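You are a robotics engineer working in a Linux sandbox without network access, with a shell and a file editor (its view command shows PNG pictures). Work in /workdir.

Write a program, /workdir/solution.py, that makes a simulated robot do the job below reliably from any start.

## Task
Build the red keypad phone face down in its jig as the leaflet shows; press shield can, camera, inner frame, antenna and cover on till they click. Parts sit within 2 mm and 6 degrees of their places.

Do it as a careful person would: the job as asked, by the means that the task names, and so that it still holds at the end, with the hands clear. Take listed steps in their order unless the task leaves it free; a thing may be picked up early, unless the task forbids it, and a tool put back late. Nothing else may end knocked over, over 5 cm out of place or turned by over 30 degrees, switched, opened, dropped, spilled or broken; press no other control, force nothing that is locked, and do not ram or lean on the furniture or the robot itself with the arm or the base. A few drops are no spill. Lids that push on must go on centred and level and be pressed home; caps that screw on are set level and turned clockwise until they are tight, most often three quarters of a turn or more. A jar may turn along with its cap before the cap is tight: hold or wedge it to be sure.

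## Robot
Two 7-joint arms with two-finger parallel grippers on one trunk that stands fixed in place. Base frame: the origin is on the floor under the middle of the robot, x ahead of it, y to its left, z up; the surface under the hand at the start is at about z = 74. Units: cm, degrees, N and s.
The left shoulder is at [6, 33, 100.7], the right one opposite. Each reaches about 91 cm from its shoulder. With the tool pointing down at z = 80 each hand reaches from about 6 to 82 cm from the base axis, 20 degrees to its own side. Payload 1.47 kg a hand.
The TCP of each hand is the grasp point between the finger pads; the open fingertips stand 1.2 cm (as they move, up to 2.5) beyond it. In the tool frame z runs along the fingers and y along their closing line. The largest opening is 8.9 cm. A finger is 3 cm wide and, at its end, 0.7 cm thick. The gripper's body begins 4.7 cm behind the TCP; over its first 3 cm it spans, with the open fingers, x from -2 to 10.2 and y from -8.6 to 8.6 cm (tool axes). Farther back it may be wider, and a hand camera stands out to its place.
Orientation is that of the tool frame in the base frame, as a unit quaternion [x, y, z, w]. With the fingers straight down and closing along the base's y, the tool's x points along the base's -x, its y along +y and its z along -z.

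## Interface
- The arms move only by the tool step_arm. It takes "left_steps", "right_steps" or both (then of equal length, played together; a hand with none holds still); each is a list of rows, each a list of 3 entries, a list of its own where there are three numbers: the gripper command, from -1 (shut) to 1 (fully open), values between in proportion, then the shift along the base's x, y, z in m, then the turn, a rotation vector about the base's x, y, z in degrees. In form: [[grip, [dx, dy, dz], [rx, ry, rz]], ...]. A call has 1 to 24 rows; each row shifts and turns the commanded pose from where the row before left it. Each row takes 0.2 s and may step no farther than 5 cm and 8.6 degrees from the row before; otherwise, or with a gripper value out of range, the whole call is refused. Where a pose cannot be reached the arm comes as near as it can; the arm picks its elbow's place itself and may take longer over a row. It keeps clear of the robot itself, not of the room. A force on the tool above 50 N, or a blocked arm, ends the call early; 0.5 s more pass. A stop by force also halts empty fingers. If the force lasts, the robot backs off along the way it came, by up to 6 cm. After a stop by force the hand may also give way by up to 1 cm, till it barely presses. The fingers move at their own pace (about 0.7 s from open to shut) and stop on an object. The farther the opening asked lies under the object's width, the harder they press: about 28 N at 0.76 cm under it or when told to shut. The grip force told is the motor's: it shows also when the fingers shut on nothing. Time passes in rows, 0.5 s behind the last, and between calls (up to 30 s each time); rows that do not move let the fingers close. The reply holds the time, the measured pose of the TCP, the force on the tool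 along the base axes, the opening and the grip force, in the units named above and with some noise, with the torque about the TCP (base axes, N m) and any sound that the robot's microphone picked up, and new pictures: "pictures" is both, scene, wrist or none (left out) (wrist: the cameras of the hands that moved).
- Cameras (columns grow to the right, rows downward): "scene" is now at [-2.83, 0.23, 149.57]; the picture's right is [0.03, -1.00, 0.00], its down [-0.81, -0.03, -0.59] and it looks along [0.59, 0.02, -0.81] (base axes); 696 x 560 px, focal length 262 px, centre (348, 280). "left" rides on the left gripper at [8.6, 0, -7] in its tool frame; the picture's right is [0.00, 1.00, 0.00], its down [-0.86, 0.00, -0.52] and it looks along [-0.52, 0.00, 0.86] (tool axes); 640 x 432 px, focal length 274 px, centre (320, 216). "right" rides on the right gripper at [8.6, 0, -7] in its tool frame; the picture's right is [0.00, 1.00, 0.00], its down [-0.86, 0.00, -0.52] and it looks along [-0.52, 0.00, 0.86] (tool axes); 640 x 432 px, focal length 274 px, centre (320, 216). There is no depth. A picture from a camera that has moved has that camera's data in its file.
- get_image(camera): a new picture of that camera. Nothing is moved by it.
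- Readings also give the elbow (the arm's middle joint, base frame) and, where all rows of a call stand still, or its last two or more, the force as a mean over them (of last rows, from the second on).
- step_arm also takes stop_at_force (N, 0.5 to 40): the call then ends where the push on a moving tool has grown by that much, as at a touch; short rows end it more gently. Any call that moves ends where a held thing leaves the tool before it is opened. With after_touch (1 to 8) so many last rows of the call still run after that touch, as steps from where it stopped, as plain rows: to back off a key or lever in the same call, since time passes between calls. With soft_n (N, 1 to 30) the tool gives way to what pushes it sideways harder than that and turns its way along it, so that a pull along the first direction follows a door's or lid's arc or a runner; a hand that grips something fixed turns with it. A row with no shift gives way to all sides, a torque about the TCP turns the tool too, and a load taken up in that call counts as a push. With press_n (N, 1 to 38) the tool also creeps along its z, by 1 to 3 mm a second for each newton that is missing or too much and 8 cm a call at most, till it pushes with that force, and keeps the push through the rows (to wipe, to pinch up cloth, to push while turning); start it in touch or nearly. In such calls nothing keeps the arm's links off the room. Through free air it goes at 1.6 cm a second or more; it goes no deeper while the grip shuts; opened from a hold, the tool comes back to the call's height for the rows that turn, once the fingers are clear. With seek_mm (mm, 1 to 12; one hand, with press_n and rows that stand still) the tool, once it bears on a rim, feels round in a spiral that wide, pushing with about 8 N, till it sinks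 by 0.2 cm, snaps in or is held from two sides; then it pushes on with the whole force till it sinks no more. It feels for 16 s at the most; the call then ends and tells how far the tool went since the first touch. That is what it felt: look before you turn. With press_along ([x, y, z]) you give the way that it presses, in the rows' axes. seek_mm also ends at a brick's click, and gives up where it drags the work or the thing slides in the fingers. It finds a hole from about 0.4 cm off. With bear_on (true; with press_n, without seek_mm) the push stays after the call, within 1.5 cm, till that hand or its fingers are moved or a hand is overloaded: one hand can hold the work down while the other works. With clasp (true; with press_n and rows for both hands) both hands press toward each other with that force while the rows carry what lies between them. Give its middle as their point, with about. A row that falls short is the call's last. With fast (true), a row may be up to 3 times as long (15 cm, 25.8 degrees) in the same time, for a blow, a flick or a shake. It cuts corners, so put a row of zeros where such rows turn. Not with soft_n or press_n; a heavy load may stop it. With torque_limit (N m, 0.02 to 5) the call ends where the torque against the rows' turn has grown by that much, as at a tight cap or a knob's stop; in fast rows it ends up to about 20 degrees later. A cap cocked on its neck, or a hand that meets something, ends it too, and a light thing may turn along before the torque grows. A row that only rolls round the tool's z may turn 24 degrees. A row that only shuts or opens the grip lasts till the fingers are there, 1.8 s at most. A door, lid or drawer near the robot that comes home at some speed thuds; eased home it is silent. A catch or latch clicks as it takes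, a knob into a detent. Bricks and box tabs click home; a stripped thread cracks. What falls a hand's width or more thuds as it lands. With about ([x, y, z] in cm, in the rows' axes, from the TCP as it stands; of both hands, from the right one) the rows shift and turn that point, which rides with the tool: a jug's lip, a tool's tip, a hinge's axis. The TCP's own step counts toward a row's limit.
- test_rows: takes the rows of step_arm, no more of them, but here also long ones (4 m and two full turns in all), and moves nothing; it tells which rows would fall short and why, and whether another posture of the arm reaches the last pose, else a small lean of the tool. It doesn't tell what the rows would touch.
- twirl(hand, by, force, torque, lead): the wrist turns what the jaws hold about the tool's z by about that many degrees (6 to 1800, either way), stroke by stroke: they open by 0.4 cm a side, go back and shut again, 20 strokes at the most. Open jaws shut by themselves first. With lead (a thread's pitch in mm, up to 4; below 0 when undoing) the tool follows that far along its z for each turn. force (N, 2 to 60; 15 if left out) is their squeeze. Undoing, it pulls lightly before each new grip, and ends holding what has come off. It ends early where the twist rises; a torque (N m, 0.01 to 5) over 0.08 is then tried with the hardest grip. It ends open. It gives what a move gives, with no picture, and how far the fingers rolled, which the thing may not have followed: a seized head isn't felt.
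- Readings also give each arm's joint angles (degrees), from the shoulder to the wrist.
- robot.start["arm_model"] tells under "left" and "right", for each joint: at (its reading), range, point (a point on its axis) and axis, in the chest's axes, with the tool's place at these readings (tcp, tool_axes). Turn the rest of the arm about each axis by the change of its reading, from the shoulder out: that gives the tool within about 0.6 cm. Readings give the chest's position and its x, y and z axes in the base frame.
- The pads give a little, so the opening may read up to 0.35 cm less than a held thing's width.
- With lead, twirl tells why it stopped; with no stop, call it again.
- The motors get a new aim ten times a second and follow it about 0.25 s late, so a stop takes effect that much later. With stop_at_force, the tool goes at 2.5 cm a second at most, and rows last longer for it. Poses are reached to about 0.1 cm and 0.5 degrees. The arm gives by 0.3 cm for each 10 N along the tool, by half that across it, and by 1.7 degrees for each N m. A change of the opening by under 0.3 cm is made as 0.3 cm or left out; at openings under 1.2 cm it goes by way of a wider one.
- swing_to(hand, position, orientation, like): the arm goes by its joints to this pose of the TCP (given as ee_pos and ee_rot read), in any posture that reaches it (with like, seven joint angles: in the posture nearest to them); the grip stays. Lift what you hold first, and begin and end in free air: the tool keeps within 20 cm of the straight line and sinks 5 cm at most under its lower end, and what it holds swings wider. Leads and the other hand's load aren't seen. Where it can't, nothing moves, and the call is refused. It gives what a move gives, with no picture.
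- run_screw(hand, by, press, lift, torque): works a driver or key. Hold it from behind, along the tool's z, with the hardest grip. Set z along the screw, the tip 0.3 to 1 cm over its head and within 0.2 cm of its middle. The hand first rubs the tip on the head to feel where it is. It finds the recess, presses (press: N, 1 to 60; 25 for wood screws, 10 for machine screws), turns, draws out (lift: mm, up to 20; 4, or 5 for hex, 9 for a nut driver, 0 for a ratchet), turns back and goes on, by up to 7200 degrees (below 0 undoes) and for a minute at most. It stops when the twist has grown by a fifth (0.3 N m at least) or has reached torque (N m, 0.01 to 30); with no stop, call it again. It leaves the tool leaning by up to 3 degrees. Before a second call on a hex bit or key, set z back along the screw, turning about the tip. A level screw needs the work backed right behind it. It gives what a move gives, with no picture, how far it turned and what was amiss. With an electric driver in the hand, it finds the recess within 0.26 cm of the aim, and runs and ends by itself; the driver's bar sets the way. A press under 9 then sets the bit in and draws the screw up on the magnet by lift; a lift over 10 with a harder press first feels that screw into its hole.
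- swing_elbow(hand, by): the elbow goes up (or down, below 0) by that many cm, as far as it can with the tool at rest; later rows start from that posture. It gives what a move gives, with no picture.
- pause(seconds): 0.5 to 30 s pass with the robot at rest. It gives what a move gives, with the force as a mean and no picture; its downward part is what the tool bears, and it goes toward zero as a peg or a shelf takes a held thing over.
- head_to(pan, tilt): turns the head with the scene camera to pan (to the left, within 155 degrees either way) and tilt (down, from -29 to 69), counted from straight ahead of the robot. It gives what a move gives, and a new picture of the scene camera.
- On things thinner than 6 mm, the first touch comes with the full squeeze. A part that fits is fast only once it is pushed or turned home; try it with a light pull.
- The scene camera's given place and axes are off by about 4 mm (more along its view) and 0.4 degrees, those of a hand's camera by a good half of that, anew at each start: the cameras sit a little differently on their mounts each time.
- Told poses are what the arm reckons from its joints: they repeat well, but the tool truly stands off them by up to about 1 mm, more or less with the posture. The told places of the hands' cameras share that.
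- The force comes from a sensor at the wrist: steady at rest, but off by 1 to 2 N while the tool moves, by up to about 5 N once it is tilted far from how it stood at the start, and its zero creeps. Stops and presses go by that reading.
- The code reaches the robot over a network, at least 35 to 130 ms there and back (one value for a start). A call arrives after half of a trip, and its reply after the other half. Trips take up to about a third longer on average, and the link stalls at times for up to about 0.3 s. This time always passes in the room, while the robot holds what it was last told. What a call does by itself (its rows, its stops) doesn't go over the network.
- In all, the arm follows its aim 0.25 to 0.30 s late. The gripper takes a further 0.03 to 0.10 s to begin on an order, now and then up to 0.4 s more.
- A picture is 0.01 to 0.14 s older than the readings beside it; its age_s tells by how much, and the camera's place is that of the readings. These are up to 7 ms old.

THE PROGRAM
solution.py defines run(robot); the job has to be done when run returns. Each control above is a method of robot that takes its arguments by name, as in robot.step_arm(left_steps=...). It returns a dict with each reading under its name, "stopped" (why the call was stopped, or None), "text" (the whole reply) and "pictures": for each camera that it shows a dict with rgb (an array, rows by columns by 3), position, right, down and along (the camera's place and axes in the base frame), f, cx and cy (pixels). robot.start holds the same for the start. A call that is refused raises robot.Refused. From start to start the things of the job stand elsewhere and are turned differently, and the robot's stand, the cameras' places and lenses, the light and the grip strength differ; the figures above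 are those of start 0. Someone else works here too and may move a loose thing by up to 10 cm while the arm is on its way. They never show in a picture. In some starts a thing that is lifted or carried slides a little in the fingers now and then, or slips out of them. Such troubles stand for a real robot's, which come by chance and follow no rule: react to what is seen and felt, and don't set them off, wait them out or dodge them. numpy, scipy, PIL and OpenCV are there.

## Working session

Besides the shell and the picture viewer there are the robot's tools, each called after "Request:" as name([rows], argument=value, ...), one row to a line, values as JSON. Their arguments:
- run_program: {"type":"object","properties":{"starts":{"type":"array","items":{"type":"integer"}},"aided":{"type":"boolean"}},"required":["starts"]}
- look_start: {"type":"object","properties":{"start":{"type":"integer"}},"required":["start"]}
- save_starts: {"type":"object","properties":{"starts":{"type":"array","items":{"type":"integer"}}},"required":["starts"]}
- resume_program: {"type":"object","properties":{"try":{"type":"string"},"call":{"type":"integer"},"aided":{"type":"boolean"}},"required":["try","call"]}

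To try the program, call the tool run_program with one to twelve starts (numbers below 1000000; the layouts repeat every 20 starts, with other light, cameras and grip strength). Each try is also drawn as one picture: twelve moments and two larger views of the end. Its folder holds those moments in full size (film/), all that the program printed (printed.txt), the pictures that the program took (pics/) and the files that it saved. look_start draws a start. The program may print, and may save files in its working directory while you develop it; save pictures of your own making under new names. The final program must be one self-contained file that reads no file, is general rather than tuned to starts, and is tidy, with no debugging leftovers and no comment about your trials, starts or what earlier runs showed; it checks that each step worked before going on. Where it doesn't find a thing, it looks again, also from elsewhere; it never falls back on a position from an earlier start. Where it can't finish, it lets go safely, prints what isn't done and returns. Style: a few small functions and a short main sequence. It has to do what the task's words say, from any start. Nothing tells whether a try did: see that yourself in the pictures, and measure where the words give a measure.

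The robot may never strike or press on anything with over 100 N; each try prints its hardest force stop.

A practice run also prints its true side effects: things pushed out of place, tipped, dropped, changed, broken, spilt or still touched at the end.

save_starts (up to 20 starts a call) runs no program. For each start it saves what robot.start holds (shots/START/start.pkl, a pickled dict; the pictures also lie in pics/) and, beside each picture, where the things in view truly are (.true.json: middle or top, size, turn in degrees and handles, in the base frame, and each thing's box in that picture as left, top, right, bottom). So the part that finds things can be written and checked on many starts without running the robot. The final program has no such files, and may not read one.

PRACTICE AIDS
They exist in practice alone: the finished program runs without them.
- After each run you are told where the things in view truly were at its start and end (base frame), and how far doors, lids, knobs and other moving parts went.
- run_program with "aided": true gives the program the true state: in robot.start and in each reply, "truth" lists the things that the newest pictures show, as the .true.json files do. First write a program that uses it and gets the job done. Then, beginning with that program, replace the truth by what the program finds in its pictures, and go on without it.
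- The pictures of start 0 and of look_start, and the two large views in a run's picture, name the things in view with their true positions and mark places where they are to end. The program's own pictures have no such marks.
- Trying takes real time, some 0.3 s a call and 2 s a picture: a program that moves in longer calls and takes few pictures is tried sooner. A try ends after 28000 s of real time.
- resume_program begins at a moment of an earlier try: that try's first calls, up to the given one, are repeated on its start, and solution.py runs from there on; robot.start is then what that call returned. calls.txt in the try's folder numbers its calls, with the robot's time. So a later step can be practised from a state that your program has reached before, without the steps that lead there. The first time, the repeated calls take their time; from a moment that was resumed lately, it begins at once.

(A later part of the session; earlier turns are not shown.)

View /workdir/v/bat140.png

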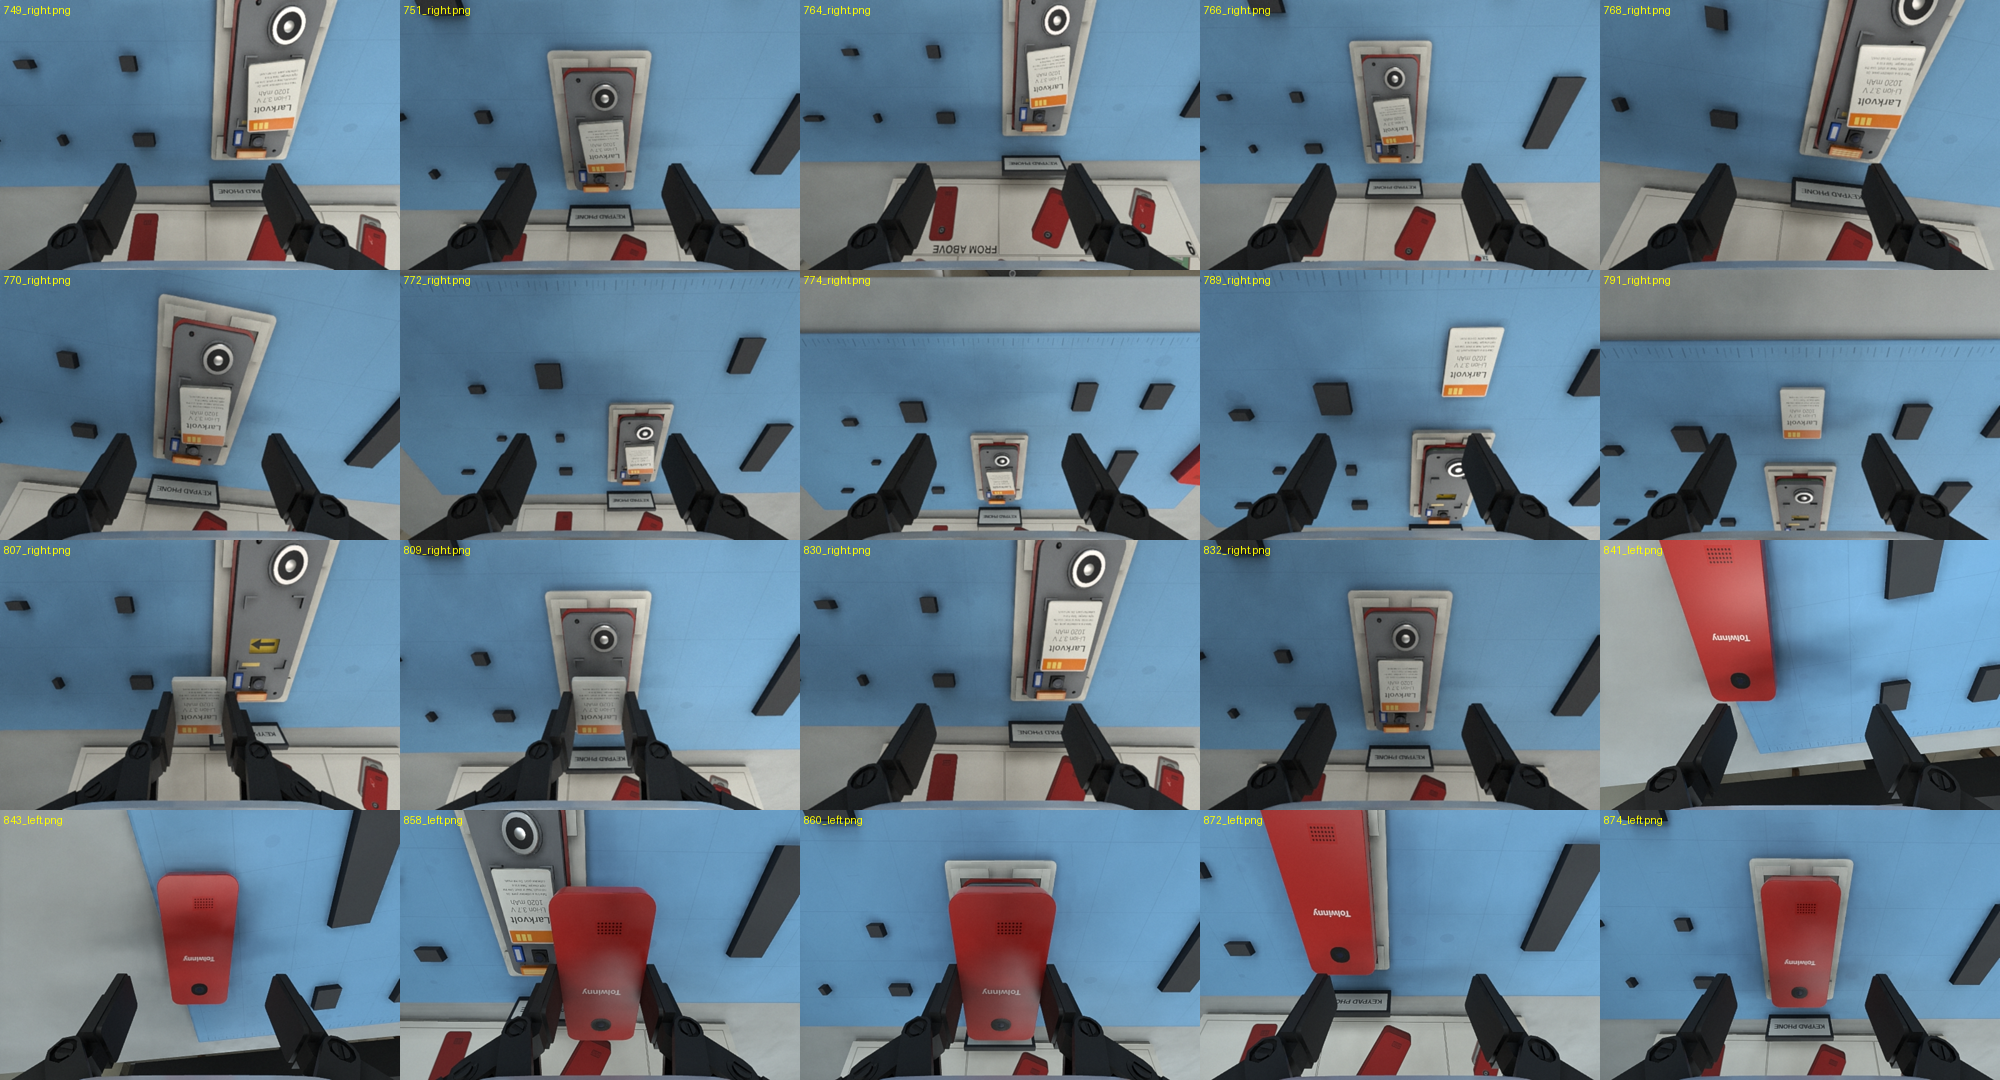

